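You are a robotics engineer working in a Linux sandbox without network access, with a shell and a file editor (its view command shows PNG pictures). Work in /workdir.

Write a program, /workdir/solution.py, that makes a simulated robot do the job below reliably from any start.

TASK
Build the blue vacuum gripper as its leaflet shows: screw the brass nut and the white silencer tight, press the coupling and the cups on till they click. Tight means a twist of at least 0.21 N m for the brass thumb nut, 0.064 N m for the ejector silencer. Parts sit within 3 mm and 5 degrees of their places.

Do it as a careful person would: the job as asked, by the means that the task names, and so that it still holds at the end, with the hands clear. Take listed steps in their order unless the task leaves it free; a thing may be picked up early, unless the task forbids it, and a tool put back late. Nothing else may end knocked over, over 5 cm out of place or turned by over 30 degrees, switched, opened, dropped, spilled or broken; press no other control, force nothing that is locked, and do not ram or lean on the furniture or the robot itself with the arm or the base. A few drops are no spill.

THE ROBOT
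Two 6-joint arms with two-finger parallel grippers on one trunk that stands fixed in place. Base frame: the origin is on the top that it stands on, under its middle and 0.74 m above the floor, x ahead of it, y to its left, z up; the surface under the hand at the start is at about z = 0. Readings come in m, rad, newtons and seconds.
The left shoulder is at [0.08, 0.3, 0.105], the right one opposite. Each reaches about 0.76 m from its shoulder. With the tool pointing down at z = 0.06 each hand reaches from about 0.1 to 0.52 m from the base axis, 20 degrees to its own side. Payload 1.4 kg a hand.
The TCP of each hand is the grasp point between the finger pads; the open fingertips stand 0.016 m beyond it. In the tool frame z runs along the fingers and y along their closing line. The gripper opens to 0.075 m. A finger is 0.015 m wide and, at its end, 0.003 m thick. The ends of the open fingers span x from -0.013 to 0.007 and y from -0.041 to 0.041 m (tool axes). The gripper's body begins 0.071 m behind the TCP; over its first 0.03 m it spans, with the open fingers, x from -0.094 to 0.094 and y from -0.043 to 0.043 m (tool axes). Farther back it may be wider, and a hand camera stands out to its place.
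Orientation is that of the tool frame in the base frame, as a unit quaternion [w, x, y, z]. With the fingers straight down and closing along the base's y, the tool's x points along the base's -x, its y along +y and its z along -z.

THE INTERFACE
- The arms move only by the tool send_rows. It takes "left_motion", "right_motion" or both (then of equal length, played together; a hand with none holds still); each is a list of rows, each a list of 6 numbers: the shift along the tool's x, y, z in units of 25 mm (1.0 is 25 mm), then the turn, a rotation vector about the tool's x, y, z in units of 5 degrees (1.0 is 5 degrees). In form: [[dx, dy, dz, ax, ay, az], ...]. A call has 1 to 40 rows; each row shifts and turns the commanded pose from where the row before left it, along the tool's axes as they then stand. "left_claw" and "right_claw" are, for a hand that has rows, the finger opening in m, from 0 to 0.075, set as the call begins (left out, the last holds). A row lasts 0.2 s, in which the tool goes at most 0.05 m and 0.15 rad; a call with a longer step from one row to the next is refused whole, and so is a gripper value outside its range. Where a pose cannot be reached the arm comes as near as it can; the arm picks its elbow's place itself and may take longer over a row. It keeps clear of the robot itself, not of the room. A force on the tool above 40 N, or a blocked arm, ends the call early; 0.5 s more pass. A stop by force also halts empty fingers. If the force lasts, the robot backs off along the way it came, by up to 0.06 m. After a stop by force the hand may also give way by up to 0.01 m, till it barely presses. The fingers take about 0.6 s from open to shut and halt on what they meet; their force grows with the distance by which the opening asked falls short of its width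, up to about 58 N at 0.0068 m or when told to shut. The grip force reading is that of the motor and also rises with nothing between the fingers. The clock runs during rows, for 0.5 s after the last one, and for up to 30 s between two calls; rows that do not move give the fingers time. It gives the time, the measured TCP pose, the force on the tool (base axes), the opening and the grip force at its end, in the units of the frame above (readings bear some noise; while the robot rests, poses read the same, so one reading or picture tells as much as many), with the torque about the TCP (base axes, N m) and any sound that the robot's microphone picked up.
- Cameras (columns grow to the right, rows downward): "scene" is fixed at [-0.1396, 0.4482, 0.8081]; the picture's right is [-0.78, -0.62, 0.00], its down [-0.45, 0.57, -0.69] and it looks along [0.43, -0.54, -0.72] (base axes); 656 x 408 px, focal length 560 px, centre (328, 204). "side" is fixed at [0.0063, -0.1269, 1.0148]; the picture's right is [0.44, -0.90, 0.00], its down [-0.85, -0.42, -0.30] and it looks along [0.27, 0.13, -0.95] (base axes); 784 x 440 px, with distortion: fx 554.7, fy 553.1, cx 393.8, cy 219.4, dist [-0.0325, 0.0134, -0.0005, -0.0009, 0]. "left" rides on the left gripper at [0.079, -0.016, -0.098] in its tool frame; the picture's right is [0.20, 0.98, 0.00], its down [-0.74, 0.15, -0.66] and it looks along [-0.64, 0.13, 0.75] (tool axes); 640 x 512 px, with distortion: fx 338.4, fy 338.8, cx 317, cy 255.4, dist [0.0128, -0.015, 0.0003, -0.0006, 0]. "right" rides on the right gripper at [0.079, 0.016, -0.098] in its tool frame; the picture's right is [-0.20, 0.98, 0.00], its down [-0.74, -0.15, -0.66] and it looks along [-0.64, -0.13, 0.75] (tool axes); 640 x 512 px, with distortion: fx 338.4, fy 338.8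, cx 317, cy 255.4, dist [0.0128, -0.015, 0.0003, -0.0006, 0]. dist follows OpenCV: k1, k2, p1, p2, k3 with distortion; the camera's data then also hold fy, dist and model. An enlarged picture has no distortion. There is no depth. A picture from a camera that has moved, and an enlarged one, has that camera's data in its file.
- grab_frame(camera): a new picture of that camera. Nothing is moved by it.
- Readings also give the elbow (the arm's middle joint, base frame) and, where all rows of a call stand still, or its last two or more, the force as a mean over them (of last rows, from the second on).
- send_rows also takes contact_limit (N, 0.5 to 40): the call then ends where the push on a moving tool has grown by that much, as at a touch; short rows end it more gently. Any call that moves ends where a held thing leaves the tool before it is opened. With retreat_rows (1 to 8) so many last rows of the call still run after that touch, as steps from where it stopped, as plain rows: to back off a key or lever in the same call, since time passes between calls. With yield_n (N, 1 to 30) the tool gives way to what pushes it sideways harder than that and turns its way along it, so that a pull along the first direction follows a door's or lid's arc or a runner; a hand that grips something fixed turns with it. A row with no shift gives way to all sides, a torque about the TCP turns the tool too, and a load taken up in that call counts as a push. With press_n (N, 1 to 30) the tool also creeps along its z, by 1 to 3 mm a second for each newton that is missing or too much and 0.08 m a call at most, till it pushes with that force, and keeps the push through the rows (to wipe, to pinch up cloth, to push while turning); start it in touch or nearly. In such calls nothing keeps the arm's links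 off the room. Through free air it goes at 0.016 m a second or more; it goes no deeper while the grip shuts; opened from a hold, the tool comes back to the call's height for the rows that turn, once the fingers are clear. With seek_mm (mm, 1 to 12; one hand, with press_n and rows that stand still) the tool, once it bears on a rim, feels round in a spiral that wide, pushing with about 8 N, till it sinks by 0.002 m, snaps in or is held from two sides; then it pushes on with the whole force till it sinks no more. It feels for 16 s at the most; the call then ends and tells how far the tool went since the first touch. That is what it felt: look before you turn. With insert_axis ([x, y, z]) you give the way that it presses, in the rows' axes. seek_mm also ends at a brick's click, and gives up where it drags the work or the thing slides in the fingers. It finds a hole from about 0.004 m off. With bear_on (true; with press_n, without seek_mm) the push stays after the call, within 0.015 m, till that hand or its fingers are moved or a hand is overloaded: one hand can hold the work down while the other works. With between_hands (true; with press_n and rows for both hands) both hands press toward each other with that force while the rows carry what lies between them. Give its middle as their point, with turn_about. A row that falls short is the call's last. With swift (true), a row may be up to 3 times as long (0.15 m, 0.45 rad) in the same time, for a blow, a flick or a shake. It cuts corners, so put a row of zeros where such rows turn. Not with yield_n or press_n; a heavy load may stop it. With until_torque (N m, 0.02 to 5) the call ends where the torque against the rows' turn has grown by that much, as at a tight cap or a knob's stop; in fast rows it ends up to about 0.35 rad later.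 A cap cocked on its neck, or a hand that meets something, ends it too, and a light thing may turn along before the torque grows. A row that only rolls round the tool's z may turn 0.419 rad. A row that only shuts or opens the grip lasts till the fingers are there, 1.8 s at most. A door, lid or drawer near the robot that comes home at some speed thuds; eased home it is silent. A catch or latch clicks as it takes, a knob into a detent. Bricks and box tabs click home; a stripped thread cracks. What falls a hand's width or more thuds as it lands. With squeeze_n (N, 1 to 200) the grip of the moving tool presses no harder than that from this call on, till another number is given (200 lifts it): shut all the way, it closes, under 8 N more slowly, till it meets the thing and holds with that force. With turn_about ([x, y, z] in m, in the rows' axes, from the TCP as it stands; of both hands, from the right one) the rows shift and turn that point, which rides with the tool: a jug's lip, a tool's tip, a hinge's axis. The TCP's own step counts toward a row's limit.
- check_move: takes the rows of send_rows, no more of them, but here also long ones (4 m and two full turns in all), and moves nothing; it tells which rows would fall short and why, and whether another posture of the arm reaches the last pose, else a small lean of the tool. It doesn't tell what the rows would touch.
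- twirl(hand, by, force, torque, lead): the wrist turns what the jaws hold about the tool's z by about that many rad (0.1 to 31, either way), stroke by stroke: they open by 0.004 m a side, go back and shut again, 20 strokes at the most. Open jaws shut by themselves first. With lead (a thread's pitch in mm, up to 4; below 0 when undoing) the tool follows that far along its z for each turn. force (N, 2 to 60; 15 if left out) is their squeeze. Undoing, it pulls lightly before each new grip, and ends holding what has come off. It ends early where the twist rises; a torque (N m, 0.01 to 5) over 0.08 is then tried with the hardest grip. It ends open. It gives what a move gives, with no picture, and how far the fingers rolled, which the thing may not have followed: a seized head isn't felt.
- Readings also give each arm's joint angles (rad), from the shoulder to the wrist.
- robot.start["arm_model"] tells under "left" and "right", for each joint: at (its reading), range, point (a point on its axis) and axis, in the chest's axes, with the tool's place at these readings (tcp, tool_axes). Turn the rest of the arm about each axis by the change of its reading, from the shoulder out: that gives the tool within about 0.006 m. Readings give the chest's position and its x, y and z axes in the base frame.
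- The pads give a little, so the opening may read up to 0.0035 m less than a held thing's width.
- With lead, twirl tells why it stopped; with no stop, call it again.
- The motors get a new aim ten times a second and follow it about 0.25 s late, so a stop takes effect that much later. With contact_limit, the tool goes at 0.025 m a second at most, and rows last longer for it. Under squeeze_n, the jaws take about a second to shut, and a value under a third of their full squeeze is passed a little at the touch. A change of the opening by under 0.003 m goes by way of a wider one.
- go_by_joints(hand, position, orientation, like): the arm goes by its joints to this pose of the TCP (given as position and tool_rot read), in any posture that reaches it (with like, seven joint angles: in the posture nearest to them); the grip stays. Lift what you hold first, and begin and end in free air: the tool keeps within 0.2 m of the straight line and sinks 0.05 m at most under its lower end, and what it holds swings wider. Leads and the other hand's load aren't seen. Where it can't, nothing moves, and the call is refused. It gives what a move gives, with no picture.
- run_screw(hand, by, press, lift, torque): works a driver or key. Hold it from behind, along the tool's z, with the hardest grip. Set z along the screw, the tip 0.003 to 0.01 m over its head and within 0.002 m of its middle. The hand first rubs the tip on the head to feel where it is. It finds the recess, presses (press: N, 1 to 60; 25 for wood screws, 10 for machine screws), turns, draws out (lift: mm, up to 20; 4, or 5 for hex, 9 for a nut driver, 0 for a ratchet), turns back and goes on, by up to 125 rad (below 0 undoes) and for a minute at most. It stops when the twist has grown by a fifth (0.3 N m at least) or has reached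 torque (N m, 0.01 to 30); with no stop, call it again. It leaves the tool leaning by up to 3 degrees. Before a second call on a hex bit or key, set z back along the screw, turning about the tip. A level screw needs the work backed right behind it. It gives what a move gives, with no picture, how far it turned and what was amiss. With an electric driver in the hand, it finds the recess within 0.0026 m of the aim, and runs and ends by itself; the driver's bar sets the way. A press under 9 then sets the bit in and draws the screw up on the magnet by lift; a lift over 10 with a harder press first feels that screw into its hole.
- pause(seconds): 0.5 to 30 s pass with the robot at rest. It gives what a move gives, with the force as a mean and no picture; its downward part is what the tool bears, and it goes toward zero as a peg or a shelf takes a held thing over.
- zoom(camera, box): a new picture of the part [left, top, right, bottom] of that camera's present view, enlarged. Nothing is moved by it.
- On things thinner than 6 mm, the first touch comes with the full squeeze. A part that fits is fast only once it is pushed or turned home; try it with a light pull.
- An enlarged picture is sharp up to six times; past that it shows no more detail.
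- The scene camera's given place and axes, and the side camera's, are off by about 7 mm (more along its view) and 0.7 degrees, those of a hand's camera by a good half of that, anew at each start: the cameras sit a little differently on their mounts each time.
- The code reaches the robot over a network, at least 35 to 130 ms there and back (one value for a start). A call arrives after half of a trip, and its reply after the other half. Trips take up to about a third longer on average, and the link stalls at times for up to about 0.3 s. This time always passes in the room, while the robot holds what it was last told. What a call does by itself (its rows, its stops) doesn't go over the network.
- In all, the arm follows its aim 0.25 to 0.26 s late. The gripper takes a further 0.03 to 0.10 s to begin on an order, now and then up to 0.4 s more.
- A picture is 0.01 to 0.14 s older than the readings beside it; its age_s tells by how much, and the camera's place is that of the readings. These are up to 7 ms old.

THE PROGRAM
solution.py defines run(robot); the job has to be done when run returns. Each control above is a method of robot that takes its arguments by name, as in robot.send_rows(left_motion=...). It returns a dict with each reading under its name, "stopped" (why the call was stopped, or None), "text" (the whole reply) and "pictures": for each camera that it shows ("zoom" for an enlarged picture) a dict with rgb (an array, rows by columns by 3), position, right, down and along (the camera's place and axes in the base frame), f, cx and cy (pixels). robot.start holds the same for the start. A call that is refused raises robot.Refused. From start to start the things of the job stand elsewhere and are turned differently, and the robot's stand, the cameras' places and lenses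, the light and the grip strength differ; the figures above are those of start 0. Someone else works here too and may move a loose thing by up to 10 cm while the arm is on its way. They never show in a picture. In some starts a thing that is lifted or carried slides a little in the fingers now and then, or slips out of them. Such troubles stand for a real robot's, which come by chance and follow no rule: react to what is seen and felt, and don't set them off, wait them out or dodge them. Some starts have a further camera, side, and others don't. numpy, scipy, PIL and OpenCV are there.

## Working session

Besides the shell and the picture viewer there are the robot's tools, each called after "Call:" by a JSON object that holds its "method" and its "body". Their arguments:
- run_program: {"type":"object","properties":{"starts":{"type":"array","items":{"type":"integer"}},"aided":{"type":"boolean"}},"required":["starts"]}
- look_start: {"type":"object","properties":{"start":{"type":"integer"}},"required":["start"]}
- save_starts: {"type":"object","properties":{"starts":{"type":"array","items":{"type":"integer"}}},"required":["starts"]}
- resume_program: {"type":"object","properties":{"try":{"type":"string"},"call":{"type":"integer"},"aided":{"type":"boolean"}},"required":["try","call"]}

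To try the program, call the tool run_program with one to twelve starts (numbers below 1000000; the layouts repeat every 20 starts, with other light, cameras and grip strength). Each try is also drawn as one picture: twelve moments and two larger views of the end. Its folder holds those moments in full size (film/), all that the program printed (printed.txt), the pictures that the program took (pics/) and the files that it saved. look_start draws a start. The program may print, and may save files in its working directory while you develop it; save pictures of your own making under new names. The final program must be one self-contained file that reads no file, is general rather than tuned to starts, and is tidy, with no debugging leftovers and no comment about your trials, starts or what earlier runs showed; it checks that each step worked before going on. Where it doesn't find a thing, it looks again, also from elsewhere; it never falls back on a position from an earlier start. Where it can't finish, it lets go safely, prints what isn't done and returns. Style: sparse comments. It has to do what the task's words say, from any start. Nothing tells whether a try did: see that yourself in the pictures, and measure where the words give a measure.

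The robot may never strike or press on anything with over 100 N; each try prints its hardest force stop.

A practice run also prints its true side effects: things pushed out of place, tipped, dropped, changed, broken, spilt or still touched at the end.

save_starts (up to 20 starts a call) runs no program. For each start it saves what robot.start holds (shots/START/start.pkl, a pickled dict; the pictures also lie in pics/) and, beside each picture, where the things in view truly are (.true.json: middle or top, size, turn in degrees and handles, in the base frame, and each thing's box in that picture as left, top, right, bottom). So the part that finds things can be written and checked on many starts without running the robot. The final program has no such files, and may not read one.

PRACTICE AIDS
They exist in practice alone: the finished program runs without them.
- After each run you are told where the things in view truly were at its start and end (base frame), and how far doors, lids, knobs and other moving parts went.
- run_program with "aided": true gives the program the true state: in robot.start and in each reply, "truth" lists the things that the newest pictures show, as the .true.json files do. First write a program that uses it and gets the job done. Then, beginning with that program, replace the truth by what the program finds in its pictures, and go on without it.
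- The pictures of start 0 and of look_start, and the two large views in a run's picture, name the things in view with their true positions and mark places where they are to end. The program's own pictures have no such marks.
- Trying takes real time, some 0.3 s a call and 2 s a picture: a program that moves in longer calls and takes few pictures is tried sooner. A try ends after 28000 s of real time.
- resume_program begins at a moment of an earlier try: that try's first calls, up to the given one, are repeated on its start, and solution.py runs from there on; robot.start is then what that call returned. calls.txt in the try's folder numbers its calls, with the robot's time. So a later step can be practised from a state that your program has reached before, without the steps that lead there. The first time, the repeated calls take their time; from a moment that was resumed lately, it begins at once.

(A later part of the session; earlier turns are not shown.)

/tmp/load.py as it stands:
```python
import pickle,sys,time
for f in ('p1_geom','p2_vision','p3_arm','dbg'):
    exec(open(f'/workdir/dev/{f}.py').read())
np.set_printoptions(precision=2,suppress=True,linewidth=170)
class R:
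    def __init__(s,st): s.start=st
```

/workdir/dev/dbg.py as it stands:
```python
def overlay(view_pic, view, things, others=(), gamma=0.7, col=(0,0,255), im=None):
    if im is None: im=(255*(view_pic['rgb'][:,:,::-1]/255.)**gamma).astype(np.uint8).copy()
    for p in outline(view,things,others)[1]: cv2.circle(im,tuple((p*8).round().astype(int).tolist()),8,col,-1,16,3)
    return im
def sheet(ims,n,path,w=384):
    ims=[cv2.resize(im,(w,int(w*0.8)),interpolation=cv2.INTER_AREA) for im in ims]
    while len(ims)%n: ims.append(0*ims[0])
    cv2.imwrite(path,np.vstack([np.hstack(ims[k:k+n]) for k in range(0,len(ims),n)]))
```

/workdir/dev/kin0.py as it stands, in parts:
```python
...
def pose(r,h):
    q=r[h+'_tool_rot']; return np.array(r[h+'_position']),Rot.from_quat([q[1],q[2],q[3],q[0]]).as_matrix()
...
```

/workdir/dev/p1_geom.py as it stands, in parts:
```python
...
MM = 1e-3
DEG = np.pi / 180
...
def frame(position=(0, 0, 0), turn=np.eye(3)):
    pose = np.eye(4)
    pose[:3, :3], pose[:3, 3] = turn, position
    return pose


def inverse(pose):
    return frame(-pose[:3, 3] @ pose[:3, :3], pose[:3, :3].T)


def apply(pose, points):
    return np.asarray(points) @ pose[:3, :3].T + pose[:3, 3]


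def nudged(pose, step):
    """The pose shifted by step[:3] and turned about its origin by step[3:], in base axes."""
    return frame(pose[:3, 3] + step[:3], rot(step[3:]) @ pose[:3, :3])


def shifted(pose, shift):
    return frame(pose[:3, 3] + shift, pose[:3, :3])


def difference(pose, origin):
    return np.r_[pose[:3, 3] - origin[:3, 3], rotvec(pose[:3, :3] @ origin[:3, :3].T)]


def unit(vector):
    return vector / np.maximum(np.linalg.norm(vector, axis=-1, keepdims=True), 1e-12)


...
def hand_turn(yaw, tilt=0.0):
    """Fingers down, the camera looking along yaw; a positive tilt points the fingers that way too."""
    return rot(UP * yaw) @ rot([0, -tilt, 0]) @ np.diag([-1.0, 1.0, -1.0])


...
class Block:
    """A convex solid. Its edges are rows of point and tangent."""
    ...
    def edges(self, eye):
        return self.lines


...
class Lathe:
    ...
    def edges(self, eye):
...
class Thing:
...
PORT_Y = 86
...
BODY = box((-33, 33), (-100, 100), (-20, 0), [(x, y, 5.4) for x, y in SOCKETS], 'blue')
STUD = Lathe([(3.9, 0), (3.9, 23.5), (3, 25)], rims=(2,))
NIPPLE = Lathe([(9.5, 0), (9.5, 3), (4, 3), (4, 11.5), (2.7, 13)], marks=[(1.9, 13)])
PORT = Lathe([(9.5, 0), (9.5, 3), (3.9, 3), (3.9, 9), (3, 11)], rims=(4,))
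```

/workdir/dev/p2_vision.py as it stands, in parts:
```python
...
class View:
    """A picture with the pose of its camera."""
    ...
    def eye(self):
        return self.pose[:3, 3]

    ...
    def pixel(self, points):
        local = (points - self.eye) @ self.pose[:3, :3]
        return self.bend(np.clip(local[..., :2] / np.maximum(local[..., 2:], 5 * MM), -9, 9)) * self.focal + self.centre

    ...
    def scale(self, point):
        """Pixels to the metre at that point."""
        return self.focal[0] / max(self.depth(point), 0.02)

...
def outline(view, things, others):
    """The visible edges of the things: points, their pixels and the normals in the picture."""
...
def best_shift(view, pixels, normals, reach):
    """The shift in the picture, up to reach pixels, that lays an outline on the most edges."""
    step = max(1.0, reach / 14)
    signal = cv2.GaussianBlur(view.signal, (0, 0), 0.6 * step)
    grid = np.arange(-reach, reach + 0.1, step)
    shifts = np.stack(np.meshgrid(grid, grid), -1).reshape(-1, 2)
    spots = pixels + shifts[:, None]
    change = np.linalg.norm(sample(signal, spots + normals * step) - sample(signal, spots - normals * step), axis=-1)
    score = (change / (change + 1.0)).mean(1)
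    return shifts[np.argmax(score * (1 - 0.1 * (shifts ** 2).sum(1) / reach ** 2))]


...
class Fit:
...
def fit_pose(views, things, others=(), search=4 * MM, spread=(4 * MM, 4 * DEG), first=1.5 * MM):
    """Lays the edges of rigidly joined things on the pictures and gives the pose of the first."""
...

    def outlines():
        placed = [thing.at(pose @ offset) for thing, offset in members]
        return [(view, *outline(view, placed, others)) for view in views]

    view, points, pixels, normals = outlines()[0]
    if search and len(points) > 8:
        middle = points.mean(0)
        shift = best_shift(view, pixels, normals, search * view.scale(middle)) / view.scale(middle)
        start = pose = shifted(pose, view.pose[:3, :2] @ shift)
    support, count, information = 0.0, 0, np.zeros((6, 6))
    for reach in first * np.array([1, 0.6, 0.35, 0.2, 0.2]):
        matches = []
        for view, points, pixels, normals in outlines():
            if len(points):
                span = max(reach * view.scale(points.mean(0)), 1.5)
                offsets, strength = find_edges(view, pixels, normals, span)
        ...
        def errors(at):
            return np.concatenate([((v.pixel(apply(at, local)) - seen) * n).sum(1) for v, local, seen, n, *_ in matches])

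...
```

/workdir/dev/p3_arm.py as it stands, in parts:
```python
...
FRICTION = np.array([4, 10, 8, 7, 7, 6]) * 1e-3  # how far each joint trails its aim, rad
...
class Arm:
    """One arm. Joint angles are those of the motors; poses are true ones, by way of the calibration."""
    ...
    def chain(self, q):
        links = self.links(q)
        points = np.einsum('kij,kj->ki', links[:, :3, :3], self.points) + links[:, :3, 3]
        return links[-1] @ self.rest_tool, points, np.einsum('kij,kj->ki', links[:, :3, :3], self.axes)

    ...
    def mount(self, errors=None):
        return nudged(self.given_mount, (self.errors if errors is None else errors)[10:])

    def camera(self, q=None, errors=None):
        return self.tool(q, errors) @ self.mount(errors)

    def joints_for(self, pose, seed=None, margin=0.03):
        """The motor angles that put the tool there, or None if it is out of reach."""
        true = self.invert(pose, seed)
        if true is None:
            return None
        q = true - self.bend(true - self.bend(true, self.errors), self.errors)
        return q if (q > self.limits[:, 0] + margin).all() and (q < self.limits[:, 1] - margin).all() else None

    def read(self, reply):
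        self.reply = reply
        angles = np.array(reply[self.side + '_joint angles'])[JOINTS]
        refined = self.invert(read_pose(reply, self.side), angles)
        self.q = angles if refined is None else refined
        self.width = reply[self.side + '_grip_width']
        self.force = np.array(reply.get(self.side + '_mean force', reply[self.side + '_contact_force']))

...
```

View /tmp/f.png

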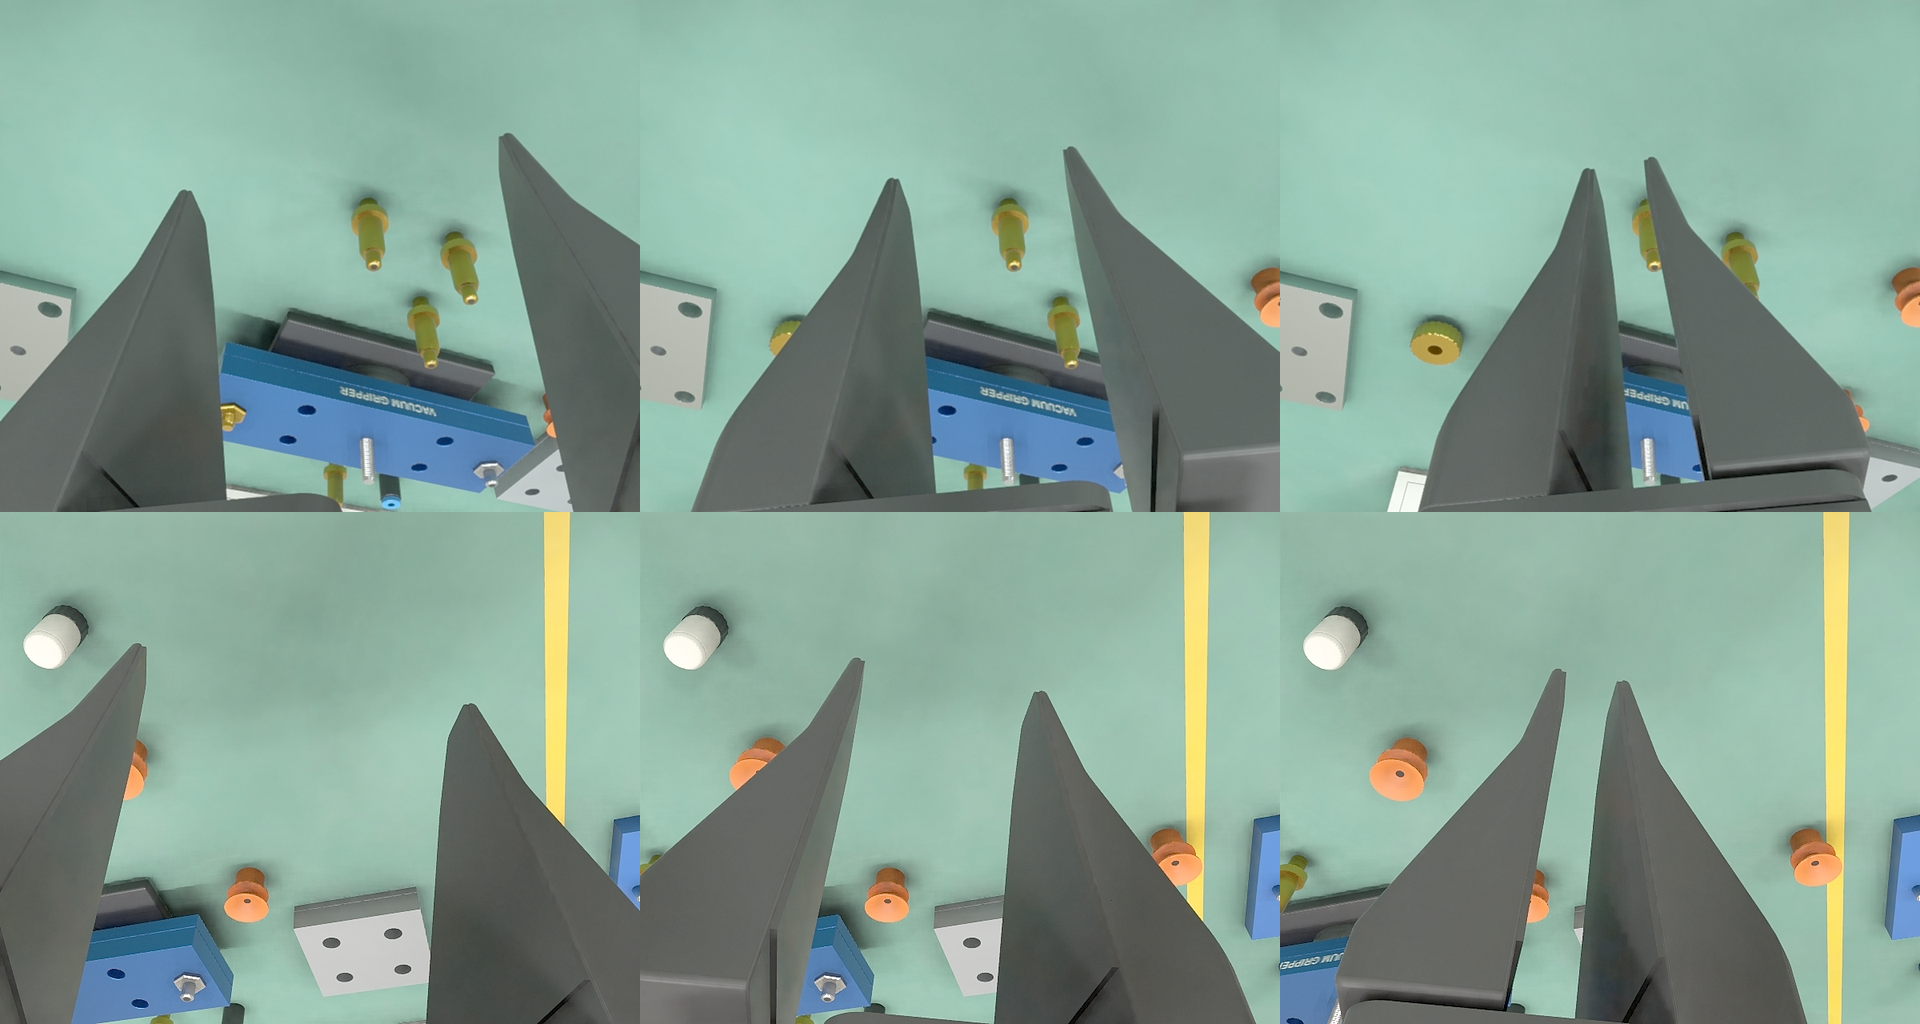

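```bash
cd /workdir && cat > /tmp/a2.py <<'E'
exec(open('/tmp/load.py').read())
def bench(pose):
    return [Thing('body',BODY,pose),Thing('stud',STUD,pose),Thing('nipple',NIPPLE,pose@frame([0,PORT_Y*MM,0])),Thing('port',PORT,pose@frame([0,-PORT_Y*MM,0]))]
def finger(sign,w):
    pts=[]
    for h,t in ((0,3),(30,7),(55,17),(75,24)):
        for x in (7,-8-.75*h):
            for y in (0,t): pts.append([x*MM,sign*(w/2+y*MM),(16-h)*MM])
    return Block(pts)
out={}
for n in (1,2,6,7,8,9):
    D,body,st=pickle.load(open(f'runs/008_start{n}/data.pkl','rb'))
    ims=[];res=[]
    for d in D:
        if d['kind']!='body': continue
        v=View(d['pic'],d['pose'])
        A=Arm(R(st),d['h']); tool=d['pose']@inverse(d['mount'])
        oth=[Thing('f',finger(s,.075),tool) for s in (1,-1)]
        t=time.time()
        f=fit_pose([v],bench(frame(body)),oth,search=20*MM,spread=(10*MM,3*DEG),first=4*MM)
        f=fit_pose([v],bench(f.pose),oth,search=0,spread=(10*MM,3*DEG),first=2*MM)
        res.append(dict(h=d['h'],q=d['q'],rel=inverse(v.pose)@f.pose,cam=v.pose,info=f.information,support=f.support,count=f.count,pose=f.pose,slack=d['slack'],dq=d['dq']))
        if n==1: print(d['h'][0],round(f.support,2),f.count,difference(f.pose,frame(body))*([1e3]*3+[57.3]*3),d['e'][:3]*1e3,d['dq']*1e3,round(time.time()-t,2))
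        ims.append(overlay(d['pic'],v,bench(f.pose),oth))
    print(n,len(res),np.sort([r['support'] for r in res])[:8])
    if n==1: sheet(ims[:20],5,'/tmp/b.png')
    out[n]=(res,body,st)
pickle.dump(out,open('/tmp/bodyfits.pkl','wb'))
E
python /tmp/a2.py
```

```text
r 0.91 218 [-2.89  7.17  1.69  1.19  0.68 -3.82] [-1.14 -1.51  0.54] [-3.93  5.79 -8.09 12.65 -2.97 -3.63] 0.29
r 0.28 73 [ 2.77 -0.77  5.39  0.12 -0.17 -0.64] [0.55 0.31 0.53] [-2.28 -6.86  2.35 -4.59 -3.05 -1.14] 0.28
r 0.22 79 [-3.12 10.23 -4.84  0.51  0.76  0.02] [-2.93 -0.25  0.58] [  7.29 -15.81  19.25 -11.12   2.21  -0.14] 0.39
r 0.92 237 [-2.9   7.14  2.59  1.98  0.71 -3.7 ] [ 1.83 -1.06 -0.09] [ -6.43  10.3  -10.37   3.42  -0.71  -1.64] 0.33
r 0.31 105 [ 1.45  5.95  0.5   0.4  -3.17 -0.84] [ 2.25  0.78 -0.43] [-1.52  7.06 -4.16 -4.34  2.79 -7.61] 0.38
r 0.33 120 [-7.47  4.15 -0.63  2.17 -2.34 -0.76] [ 0.24 -0.53  4.38] [-5.07 -7.71 -6.92  4.09 -0.61  4.97] 0.38
r 0.26 96 [ 1.53  9.38  2.92 -0.13  0.31 -0.35] [-0.72 -0.72  0.87] [-2.33  4.71 -8.19 12.15 -4.46 -6.1 ] 0.37
r 0.27 94 [-7.78  4.55 -8.27 -1.   -1.16 -0.64] [-1.59  1.65 -0.28] [ 6.94 -2.17  6.39 -9.69  4.67  7.1 ] 0.36
r 0.34 126 [ 0.91  6.18  9.41  0.92  0.27 -1.49] [3.19 3.09 5.49] [  2.66  -0.25 -18.92  -0.78   1.68   4.51] 0.37
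r 0.2 66 [-1.72  5.97  1.65 -0.29  1.05 -0.  ] [-0.23  1.16  3.36] [  1.86  -2.66 -10.12   7.64  -0.18   5.18] 0.42
r 0.25 72 [ 3.36  6.17  2.91 -1.69 -0.11 -1.51] [ 0.43 -0.38  3.  ] [  0.87  -0.92 -10.35  10.03   3.45  -6.79] 0.49
r 0.26 71 [-3.07  6.91  2.35 -2.17  1.99 -1.85] [-2.09 -2.1  -1.41] [-2.59  2.58  2.92  7.12  0.69  0.38] 0.37
r 0.28 103 [-3.75  4.14 -1.48  1.66  1.18 -1.5 ] [0.18 0.5  1.07] [-0.39  3.98 -7.15  0.57 -0.71  4.55] 0.39
r 0.58 219 [ 0.43 -5.01  0.47 -0.39  1.06 -3.22] [-0.05  0.32 -0.39] [ 1.66 11.1  -8.86  3.7   0.09 -1.62] 0.47
r 0.23 68 [ 0.6   2.93  4.49  0.33 -1.87 -1.09] [-1.4 -1.4  3.1] [  3.49 -12.    -0.51   7.66   0.98  -1.19] 0.47
r 0.21 60 [ 1.54  4.74  4.64 -0.78 -0.4  -0.83] [-1.24 -2.56  2.75] [ -5.92 -11.66  -1.29  10.49  -4.1   -2.03] 0.33
r 0.28 76 [ 1.42 -3.82  8.12 -0.05  1.02 -1.17] [-0.54 -0.81  0.6 ] [-3.06 -2.85  1.49 -0.95 -0.77 -1.86] 0.34
r 0.23 78 [-6.21  5.2  -7.31 -0.71 -1.81 -0.9 ] [-1.05 -0.1   0.86] [ 2.49 -9.73 11.57 -9.66  1.3  -3.31] 0.34
r 0.26 51 [ 1.55 -1.28  4.95  0.32  3.23  0.76] [ 2.5  -1.2   6.75] [ -2.96   5.67 -29.8   18.     4.24  -1.56] 0.29
r 0.24 82 [-4.46  8.36  5.27 -0.59  2.31 -0.73] [-5.53  2.68 -2.46] [ 13.37 -10.99  20.43  -9.5   -2.88  10.03] 0.33
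r 0.25 90 [ 0.61  6.57 -1.9   0.04 -2.54  0.16] [0.73 1.6  2.49] [ 0.56 -2.88 -6.17 -0.67 -2.26  3.52] 0.36
r 0.22 83 [ 3.71  9.3  -1.61  1.11 -0.33  0.18] [ 1.15 -1.81  1.97] [-2.6   1.25 -8.44  9.49  8.58  4.41] 0.32
l 0.84 217 [  2.56 -11.18  11.33  -1.26  -4.32  -1.55] [-4.43 -0.69  1.52] [ 6.69 -3.8  -1.24  6.18 -3.52  5.64] 0.36
l 0.85 297 [ 1.4  -9.96  3.4  -0.82 -4.16 -1.61] [-0.89  0.44  1.71] [-0.12 -1.01 -3.5   2.87  3.8   5.17] 0.28
l 0.87 266 [ 2.22 -7.95  6.8  -0.7  -4.22 -1.38] [2.26 0.44 0.35] [ -6.19  23.18 -27.17  18.76  -0.74  -6.75] 0.35
l 0.81 310 [ 4.49 -5.47  3.1  -0.7  -4.15 -1.56] [0.18 1.01 4.38] [-2.23 -3.71 -7.74 -1.77 -1.89 -1.11] 0.32
l 0.86 329 [ 3.7  -3.38  1.32 -0.19 -4.14 -1.63] [-1.34  0.63 -0.56] [  0.64  15.82 -18.25  14.57  -2.14  -3.64] 0.35
l 0.91 351 [ -1.63 -15.57  10.51  -1.57  -4.1   -1.3 ] [ 0.21 -1.72  0.63] [-1.87  2.9  -3.05 -4.31 -9.53 -2.58] 0.29
l 0.87 237 [ 2.67 -4.1   1.62 -0.07 -4.14 -1.5 ] [1.5  0.21 1.69] [ -0.7   17.51 -27.48  13.42   7.01  10.33] 0.33
l 0.57 152 [ -0.59 -14.03   7.16   0.87  -4.15  -1.28] [-0.19  1.55  3.83] [ -3.93  -9.48  -2.13   4.32  -4.67 -13.63] 0.34
l 0.31 80 [  0.54 -10.01   3.46   0.39  -1.08  -0.89] [ 2.22 -1.45  0.76] [  0.85  23.26 -30.16  19.42   3.85   5.96] 0.33
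l 0.87 281 [ -0.37 -14.12   6.12  -0.7   -3.98  -2.05] [ 1.8  -1.25  1.87] [ -3.75  12.25 -26.62  12.75  -6.94  -5.49] 0.28
l 0.85 242 [ -2.36 -12.05  10.24  -1.39  -3.76  -2.05] [ 0.24  0.21 -6.26] [ -0.82   5.3   17.03 -19.69   6.42   4.7 ] 0.34
l 0.37 124 [  9.33 -13.52   2.97  -0.77  -3.45  -1.86] [-2.39 -1.05 -0.55] [  5.9  -15.06  24.38 -20.14  -3.02   1.8 ] 0.34
l 0.82 270 [  2.82 -10.43   7.6   -1.4   -3.83  -1.9 ] [-1.67 -2.51  1.57] [  6.92  17.13 -31.71  17.12   5.7    1.51] 0.32
l 0.84 267 [ 4.86 -6.71  9.7  -0.79 -4.11 -0.54] [ 0.02  0.86 -1.65] [-8.14  5.1   1.09 -2.27 -6.86 -9.32] 0.33
l 0.88 298 [ -1.47 -15.14  11.11  -1.51  -4.12  -1.95] [-0.41  0.06  0.76] [ 0.03 -5.02  4.95 -5.82  1.55  1.96] 0.31
l 0.66 158 [  7.77 -19.41  17.03  -2.38  -4.57  -1.32] [-1.1  -0.71  3.85] [  1.69  11.75 -24.37  21.18   0.82   4.44] 0.25
l 0.88 274 [ -2.93 -16.85  15.89  -2.97  -3.4   -1.97] [-2.    0.23 -0.15] [  1.51 -10.08  16.31 -16.15   3.02   8.66] 0.22
l 0.91 230 [ 3.51 -7.57  2.73 -0.59 -3.99 -1.78] [ 1.45 -3.9   0.25] [  6.41  33.17 -50.59  21.69   5.43   0.92] 0.21
l 0.25 84 [  8.95 -12.9    1.08   0.06  -2.97  -0.14] [-4.64  2.   -9.43] [  3.52   1.04  37.21 -14.82  -8.55  -3.6 ] 0.24
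l 0.91 299 [ -0.35 -14.46  15.6   -2.02  -3.74  -1.67] [ 1.53 -0.06  1.28] [ -4.08  11.36 -18.48  12.23   5.11   1.12] 0.25
l 0.85 310 [ 2.98 -7.07  3.39 -0.22 -4.25 -1.36] [-1.9   0.3   1.83] [ 4.37 -7.17  1.68 -1.39  7.28 -0.49] 0.23
l 0.89 287 [ -0.34 -13.24  14.72  -2.34  -3.55  -1.95] [-1.94 -1.21 -3.11] [  0.03   4.37   8.02 -13.74  -7.31   3.6 ] 0.23
1 44 [0.2  0.21 0.22 0.22 0.23 0.23 0.24 0.25]
2 44 [0.13 0.14 0.16 0.16 0.17 0.2  0.2  0.2 ]
6 44 [0.11 0.18 0.18 0.19 0.2  0.2  0.2  0.21]
7 44 [0.11 0.17 0.18 0.2  0.23 0.25 0.26 0.26]
8 44 [0.18 0.2  0.26 0.34 0.38 0.41 0.43 0.45]
9 44 [0.23 0.23 0.24 0.31 0.33 0.35 0.41 0.51]
```

View /tmp/b.png

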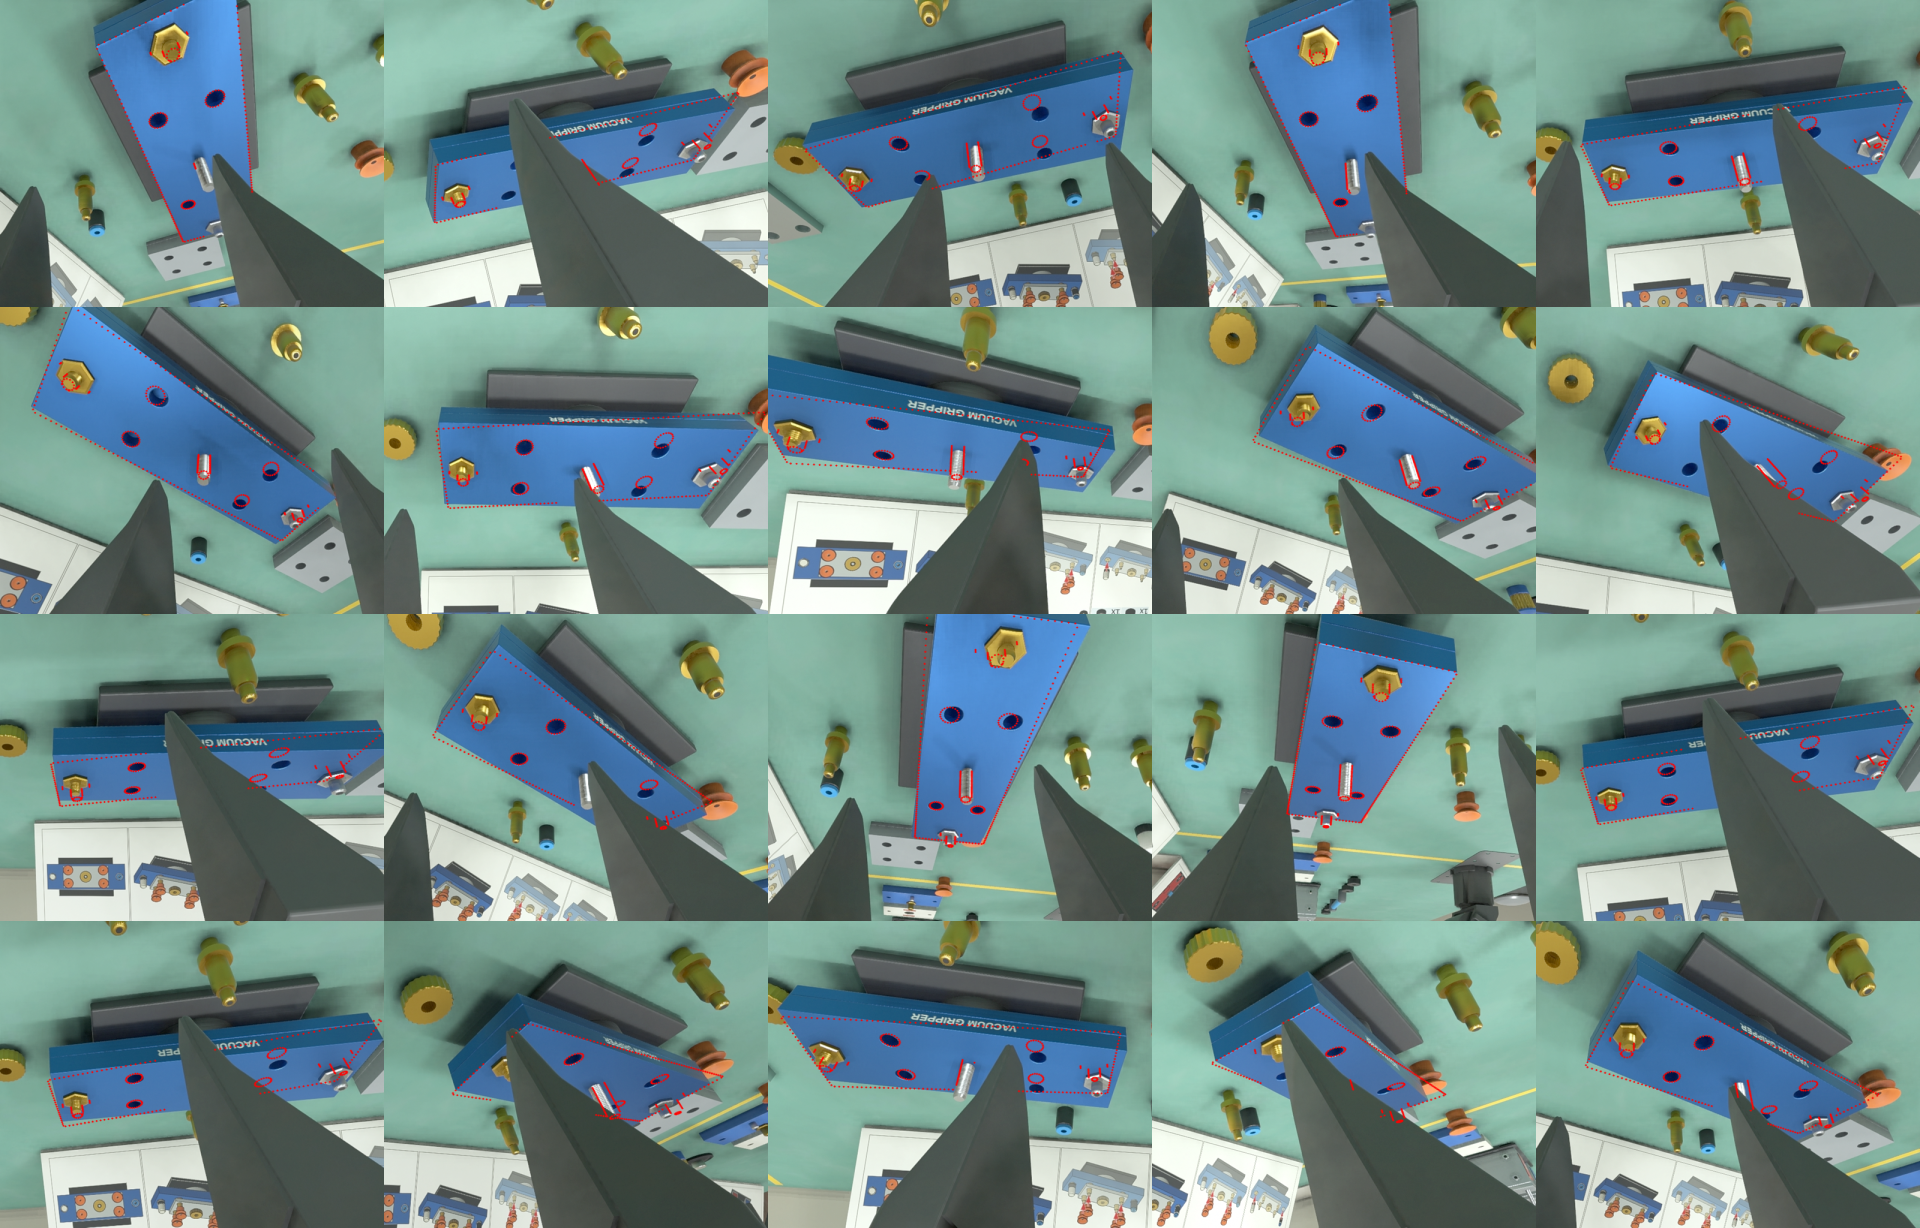

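```bash
cd /workdir && python - <<'E'
s=open('dev/p2_vision.py').read()
s=s.replace('''    """The shift in the picture, up to reach pixels, that lays an outline on the most edges."""
''','''    """The shift in the picture, up to reach pixels, that lays an outline on the most edges, and its worth."""
''')
s=s.replace('''    score = (change / (change + 1.0)).mean(1)
    return shifts[np.argmax(score * (1 - 0.1 * (shifts ** 2).sum(1) / reach ** 2))]
''','''    score = (change / (change + 1.0)).mean(1) * (1 - 0.1 * (shifts ** 2).sum(1) / reach ** 2)
    return shifts[np.argmax(score)], score.max()
''')
s=s.replace("shift = best_shift(view, pixels, normals, search * view.scale(middle)) / view.scale(middle)","shift = best_shift(view, pixels, normals, search * view.scale(middle))[0] / view.scale(middle)")
open('dev/p2_vision.py','w').write(s)
E
cat > /tmp/a2.py <<'E'
exec(open('/tmp/load.py').read())
from scipy.optimize import least_squares
def bench(pose):
    return [Thing('body',BODY,pose),Thing('stud',STUD,pose),Thing('nipple',NIPPLE,pose@frame([0,PORT_Y*MM,0])),Thing('port',PORT,pose@frame([0,-PORT_Y*MM,0]))]
def finger(sign,w):
    pts=[]
    for h,t in ((0,3),(30,7),(55,17),(75,24)):
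        for x in (7,-8-.75*h):
            for y in (0,t): pts.append([x*MM,sign*(w/2+y*MM),(16-h)*MM])
    return Block(pts)
def wide(v,pose,oth):
    pts,pix,nor=outline(v,bench(pose),oth)
    mid=pts.mean(0); sc=v.scale(mid); C=[]
    loc=apply(inverse(pose),pts)
    for yaw in (-7.5,-5,-2.5,0,2.5,5,7.5):
        for dz in (-14,0,14):
            P=nudged(pose,np.r_[unit(v.eye-mid)*dz*MM,0,0,yaw*DEG])
            sh,score=best_shift(v,v.pixel(apply(P,loc))[::2],nor[::2],28*MM*sc)
            C.append((score,shifted(P,v.pose[:3,:2]@sh/sc)))
    C.sort(key=lambda c:-c[0]); best=None
    for s,P in C[:6]:
        f=fit_pose([v],bench(P),oth,search=0,spread=(10*MM,4*DEG),first=7*MM)
        f=fit_pose([v],bench(f.pose),oth,search=0,spread=(10*MM,4*DEG),first=3*MM)
        if best is None or f.support>best.support: best=f
        if f.support>.7: break
    return best
def solve(A,res,body):
    def r(x):
        return np.concatenate([difference(A.camera(d['q'],np.r_[x[:6],0,0,0,0,x[6:]])@d['rel'],frame(body))*([1e3]*3+[200]*3) for d in res]+[x[:6]/.05,x[6:9]/.004,x[9:]/.008])
    x=least_squares(r,np.zeros(12),loss='soft_l1',f_scale=2).x
    return np.r_[x[:6],0,0,0,0,x[6:]]
out={}
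for n in map(int,sys.argv[1:]):
    D,body,st=pickle.load(open(f'runs/008_start{n}/data.pkl','rb'))
    for h in ('right','left'):
        A=Arm(R(st),h); res=[]; ns=0
        for d in D:
            if d['kind']!='body' or d['h']!=h: continue
            good=[r for r in res if r['support']>.65]
            if good: A.errors=solve(A,good,body)
            v=View(d['pic'],A.camera(d['q'])); tool=v.pose@inverse(A.mount())
            oth=[Thing('f',finger(s,.075),tool) for s in (1,-1)]
            f=fit_pose([v],bench(frame(body)),oth,search=10*MM,spread=(10*MM,3*DEG),first=4*MM)
            if f.support<.7: f=wide(v,frame(body),oth); ns+=1
            f=fit_pose([v],bench(f.pose),oth,search=0,spread=(10*MM,3*DEG),first=1.5*MM)
            Rm=np.kron(np.eye(2),f.pose[:3,:3])
            res.append(dict(h=h,q=d['q'],rel=inverse(v.pose)@f.pose,info=Rm.T@f.information@Rm,support=f.support,count=f.count,slack=d['slack'],dq=d['dq']))
        print(n,h,len(res),ns,np.sort([r['support'] for r in res])[:4],np.degrees(A.errors[:6]),A.errors[10:13]*1e3,np.degrees(A.errors[13:]),flush=True)
        out[n,h]=(res,body,st)
pickle.dump(out,open(f'/tmp/bodyfits{sys.argv[1]}.pkl','wb'))
E
(python /tmp/a2.py 1 2 6 > /tmp/o1 2>&1 & python /tmp/a2.py 7 8 9 > /tmp/o2 2>&1; wait); cat /tmp/o1 /tmp/o2
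```

```text
1 right 22 0 [0.74 0.74 0.77 0.78] [ 0.73  0.    0.21 -0.11  1.68 -2.89] [-1.86 -3.46 -1.57] [0.49 0.02 0.02]
1 left 22 0 [0.81 0.82 0.83 0.84] [ 0.1  -0.49  1.15 -0.22  1.5   1.8 ] [-4.46  1.27  2.06] [-0.14  0.1  -0.06]
2 right 22 1 [0.65 0.66 0.7  0.71] [ 1.73 -0.39  0.03 -1.29  1.98 -3.02] [ 6.53  2.32 -0.65] [ 0.34 -0.33 -0.11]
2 left 22 0 [0.81 0.82 0.83 0.83] [-0.32  0.33  0.5   0.64  0.86  0.07] [ 6.55 -1.79 -1.66] [-0.02 -0.11  0.03]
6 right 22 1 [0.76 0.76 0.79 0.82] [-1.59  0.34 -0.27  1.86 -1.68  3.61] [ 1.38 -5.5  -3.76] [-0.37  0.    0.22]
6 left 22 0 [0.7  0.73 0.74 0.75] [-0.51  0.45  0.06 -0.56 -1.87 -1.17] [ 0.54  0.96 -2.58] [-0.51 -0.61  0.  ]
7 right 22 1 [0.68 0.71 0.72 0.74] [ 1.43 -1.66  2.3  -3.13  0.68 -0.93] [-3.65  2.18 -4.74] [ 0.16 -0.09 -0.1 ]
7 left 22 1 [0.76 0.77 0.77 0.78] [-1.12  0.62 -0.62  3.03  0.5   2.19] [ 3.39 -2.95 -4.79] [-0.05  0.1   0.01]
8 right 22 1 [0.68 0.73 0.76 0.77] [-1.17  2.39 -0.59  2.99  0.81  0.65] [-5.66 -1.02 -0.14] [-0.49 -0.11  0.03]
8 left 22 0 [0.75 0.77 0.82 0.85] [ 0.79 -0.01 -0.18 -0.23  1.89  2.28] [ 6.92 -5.32 -6.18] [0.13 0.17 0.05]
9 right 22 0 [0.68 0.71 0.75 0.75] [-0.09 -0.31  0.76  0.08  0.29  3.24] [-5.67 -1.06 -1.28] [ 0.18 -0.05  0.08]
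9 left 22 1 [0.7  0.72 0.73 0.73] [ 1.35 -1.1   1.1  -2.1   1.81  3.27] [ 1.99 -3.02 -3.15] [-0.43  0.21  0.  ]
```

```bash
cd /workdir && cat > /tmp/a3.py <<'E'
exec(open('/tmp/load.py').read())
from scipy.optimize import least_squares
out={**pickle.load(open('/tmp/bodyfits1.pkl','rb')),**pickle.load(open('/tmp/bodyfits7.pkl','rb'))}
def run(use_sag,use_back,use_body,show):
  tot=[]
  for (n,h),(res,body,st) in out.items():
    A=Arm(R(st),h)
    def raw(x):
        e=x[:16].copy()
        if not use_sag: e[6:10]=0
        B=nudged(frame(body),np.r_[x[22:25]*use_body,0,0,0])
        return np.array([difference(A.camera(d['q']+use_back*x[16:22]*d['slack']/FRICTION,e)@d['rel'],B) for d in res])
    W=[np.linalg.cholesky(np.linalg.inv(np.linalg.inv(d['info'])*2+np.diag(np.r_[[.3e-3]*3,[.002]*3]**2))).T for d in res]
    sig=np.r_[[.05]*6,[.2]*4,[.004]*3,[.008]*3,[.005]*6,[.002]*3]
    def r(x): return np.r_[np.concatenate([w@e for w,e in zip(W,raw(x))]),x/sig]
    s=least_squares(r,np.zeros(25),loss='soft_l1',f_scale=2,x_scale=sig); x=s.x
    e=raw(x); rms=np.sqrt((e**2).mean(0))*([1e3]*3+[57.3]*3); tot.append(rms)
    if show: print(n,h[0],'off',np.degrees(x[:6]),'sag',x[6:10]*1e3,'mt',x[10:13]*1e3,np.degrees(x[13:16]),'bk',x[16:22]*1e3 if use_back else '','B',x[22:]*1e3,'rms',rms)
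  print(use_sag,use_back,use_body,np.mean(tot,0))
np.set_printoptions(precision=1,linewidth=220)
run(1,0,1,1)
np.set_printoptions(precision=2,linewidth=220)
run(0,0,0,0);run(0,0,1,0);run(1,0,0,0);run(1,0,1,0);run(1,1,1,0)
E
python /tmp/a3.py
```

```text
Still running in the background as job /tmp/bash_jobs.1000/7db8df5bdda9 (pid 2036).
```

```bash
cat /tmp/bash_jobs.1000/7db8df5bdda9/stdout; kill -- -$(cat /tmp/bash_jobs.1000/7db8df5bdda9/pid); cd /workdir; cat > /tmp/t.py <<'E'
exec(open('/tmp/load.py').read())
D,body,st=pickle.load(open('runs/008_start1/data.pkl','rb'))
A=Arm(R(st),'right')
for name,f in [('chain',lambda:A.chain(A.q)),('camera',lambda:A.camera()),('jf',lambda:A.joints_for(frame([.3,-.1,.1],hand_turn(.3)))),('diff',lambda:difference(A.rest_tool,A.given_mount))]:
    t=time.time()
    for i in range(100): f()
    print(name,(time.time()-t)*10,'ms')
print(A.points,A.axes,A.rest,A.limits,A.rest_tool,sep='\n')
E
python /tmp/t.py; nproc; uptime
```

```text
chain 0.22284984588623047 ms
camera 0.9923577308654785 ms
jf 3.0893921852111816 ms
diff 0.11126995086669922 ms
[[ 0.06 -0.3   0.06]
 [ 0.08 -0.3   0.1 ]
 [ 0.2  -0.3   0.34]
 [ 0.45 -0.3   0.36]
 [ 0.49 -0.3   0.29]
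 [ 0.45 -0.3   0.25]]
[[ 0.    0.    1.  ]
 [-0.01  1.    0.  ]
 [-0.01  1.    0.  ]
 [-0.01  1.    0.  ]
 [-1.   -0.01  0.02]
 [-0.02  0.01 -1.  ]]
[0.01 0.45 1.28 1.42 1.56 0.01]
[[-2.58  3.02]
 [-1.54  2.06]
 [ 0.03  3.05]
 [-1.54  1.54]
 [ 0.03  3.11]
 [-2.06  2.06]]
[[-1.    0.01 -0.02  0.4 ]
 [ 0.01  1.    0.01 -0.3 ]
 [ 0.02  0.01 -1.    0.12]
 [ 0.    0.    0.    1.  ]]
2
 16:11:48 up 56 min,  0 users,  load average: 1.08, 1.10, 1.01
```

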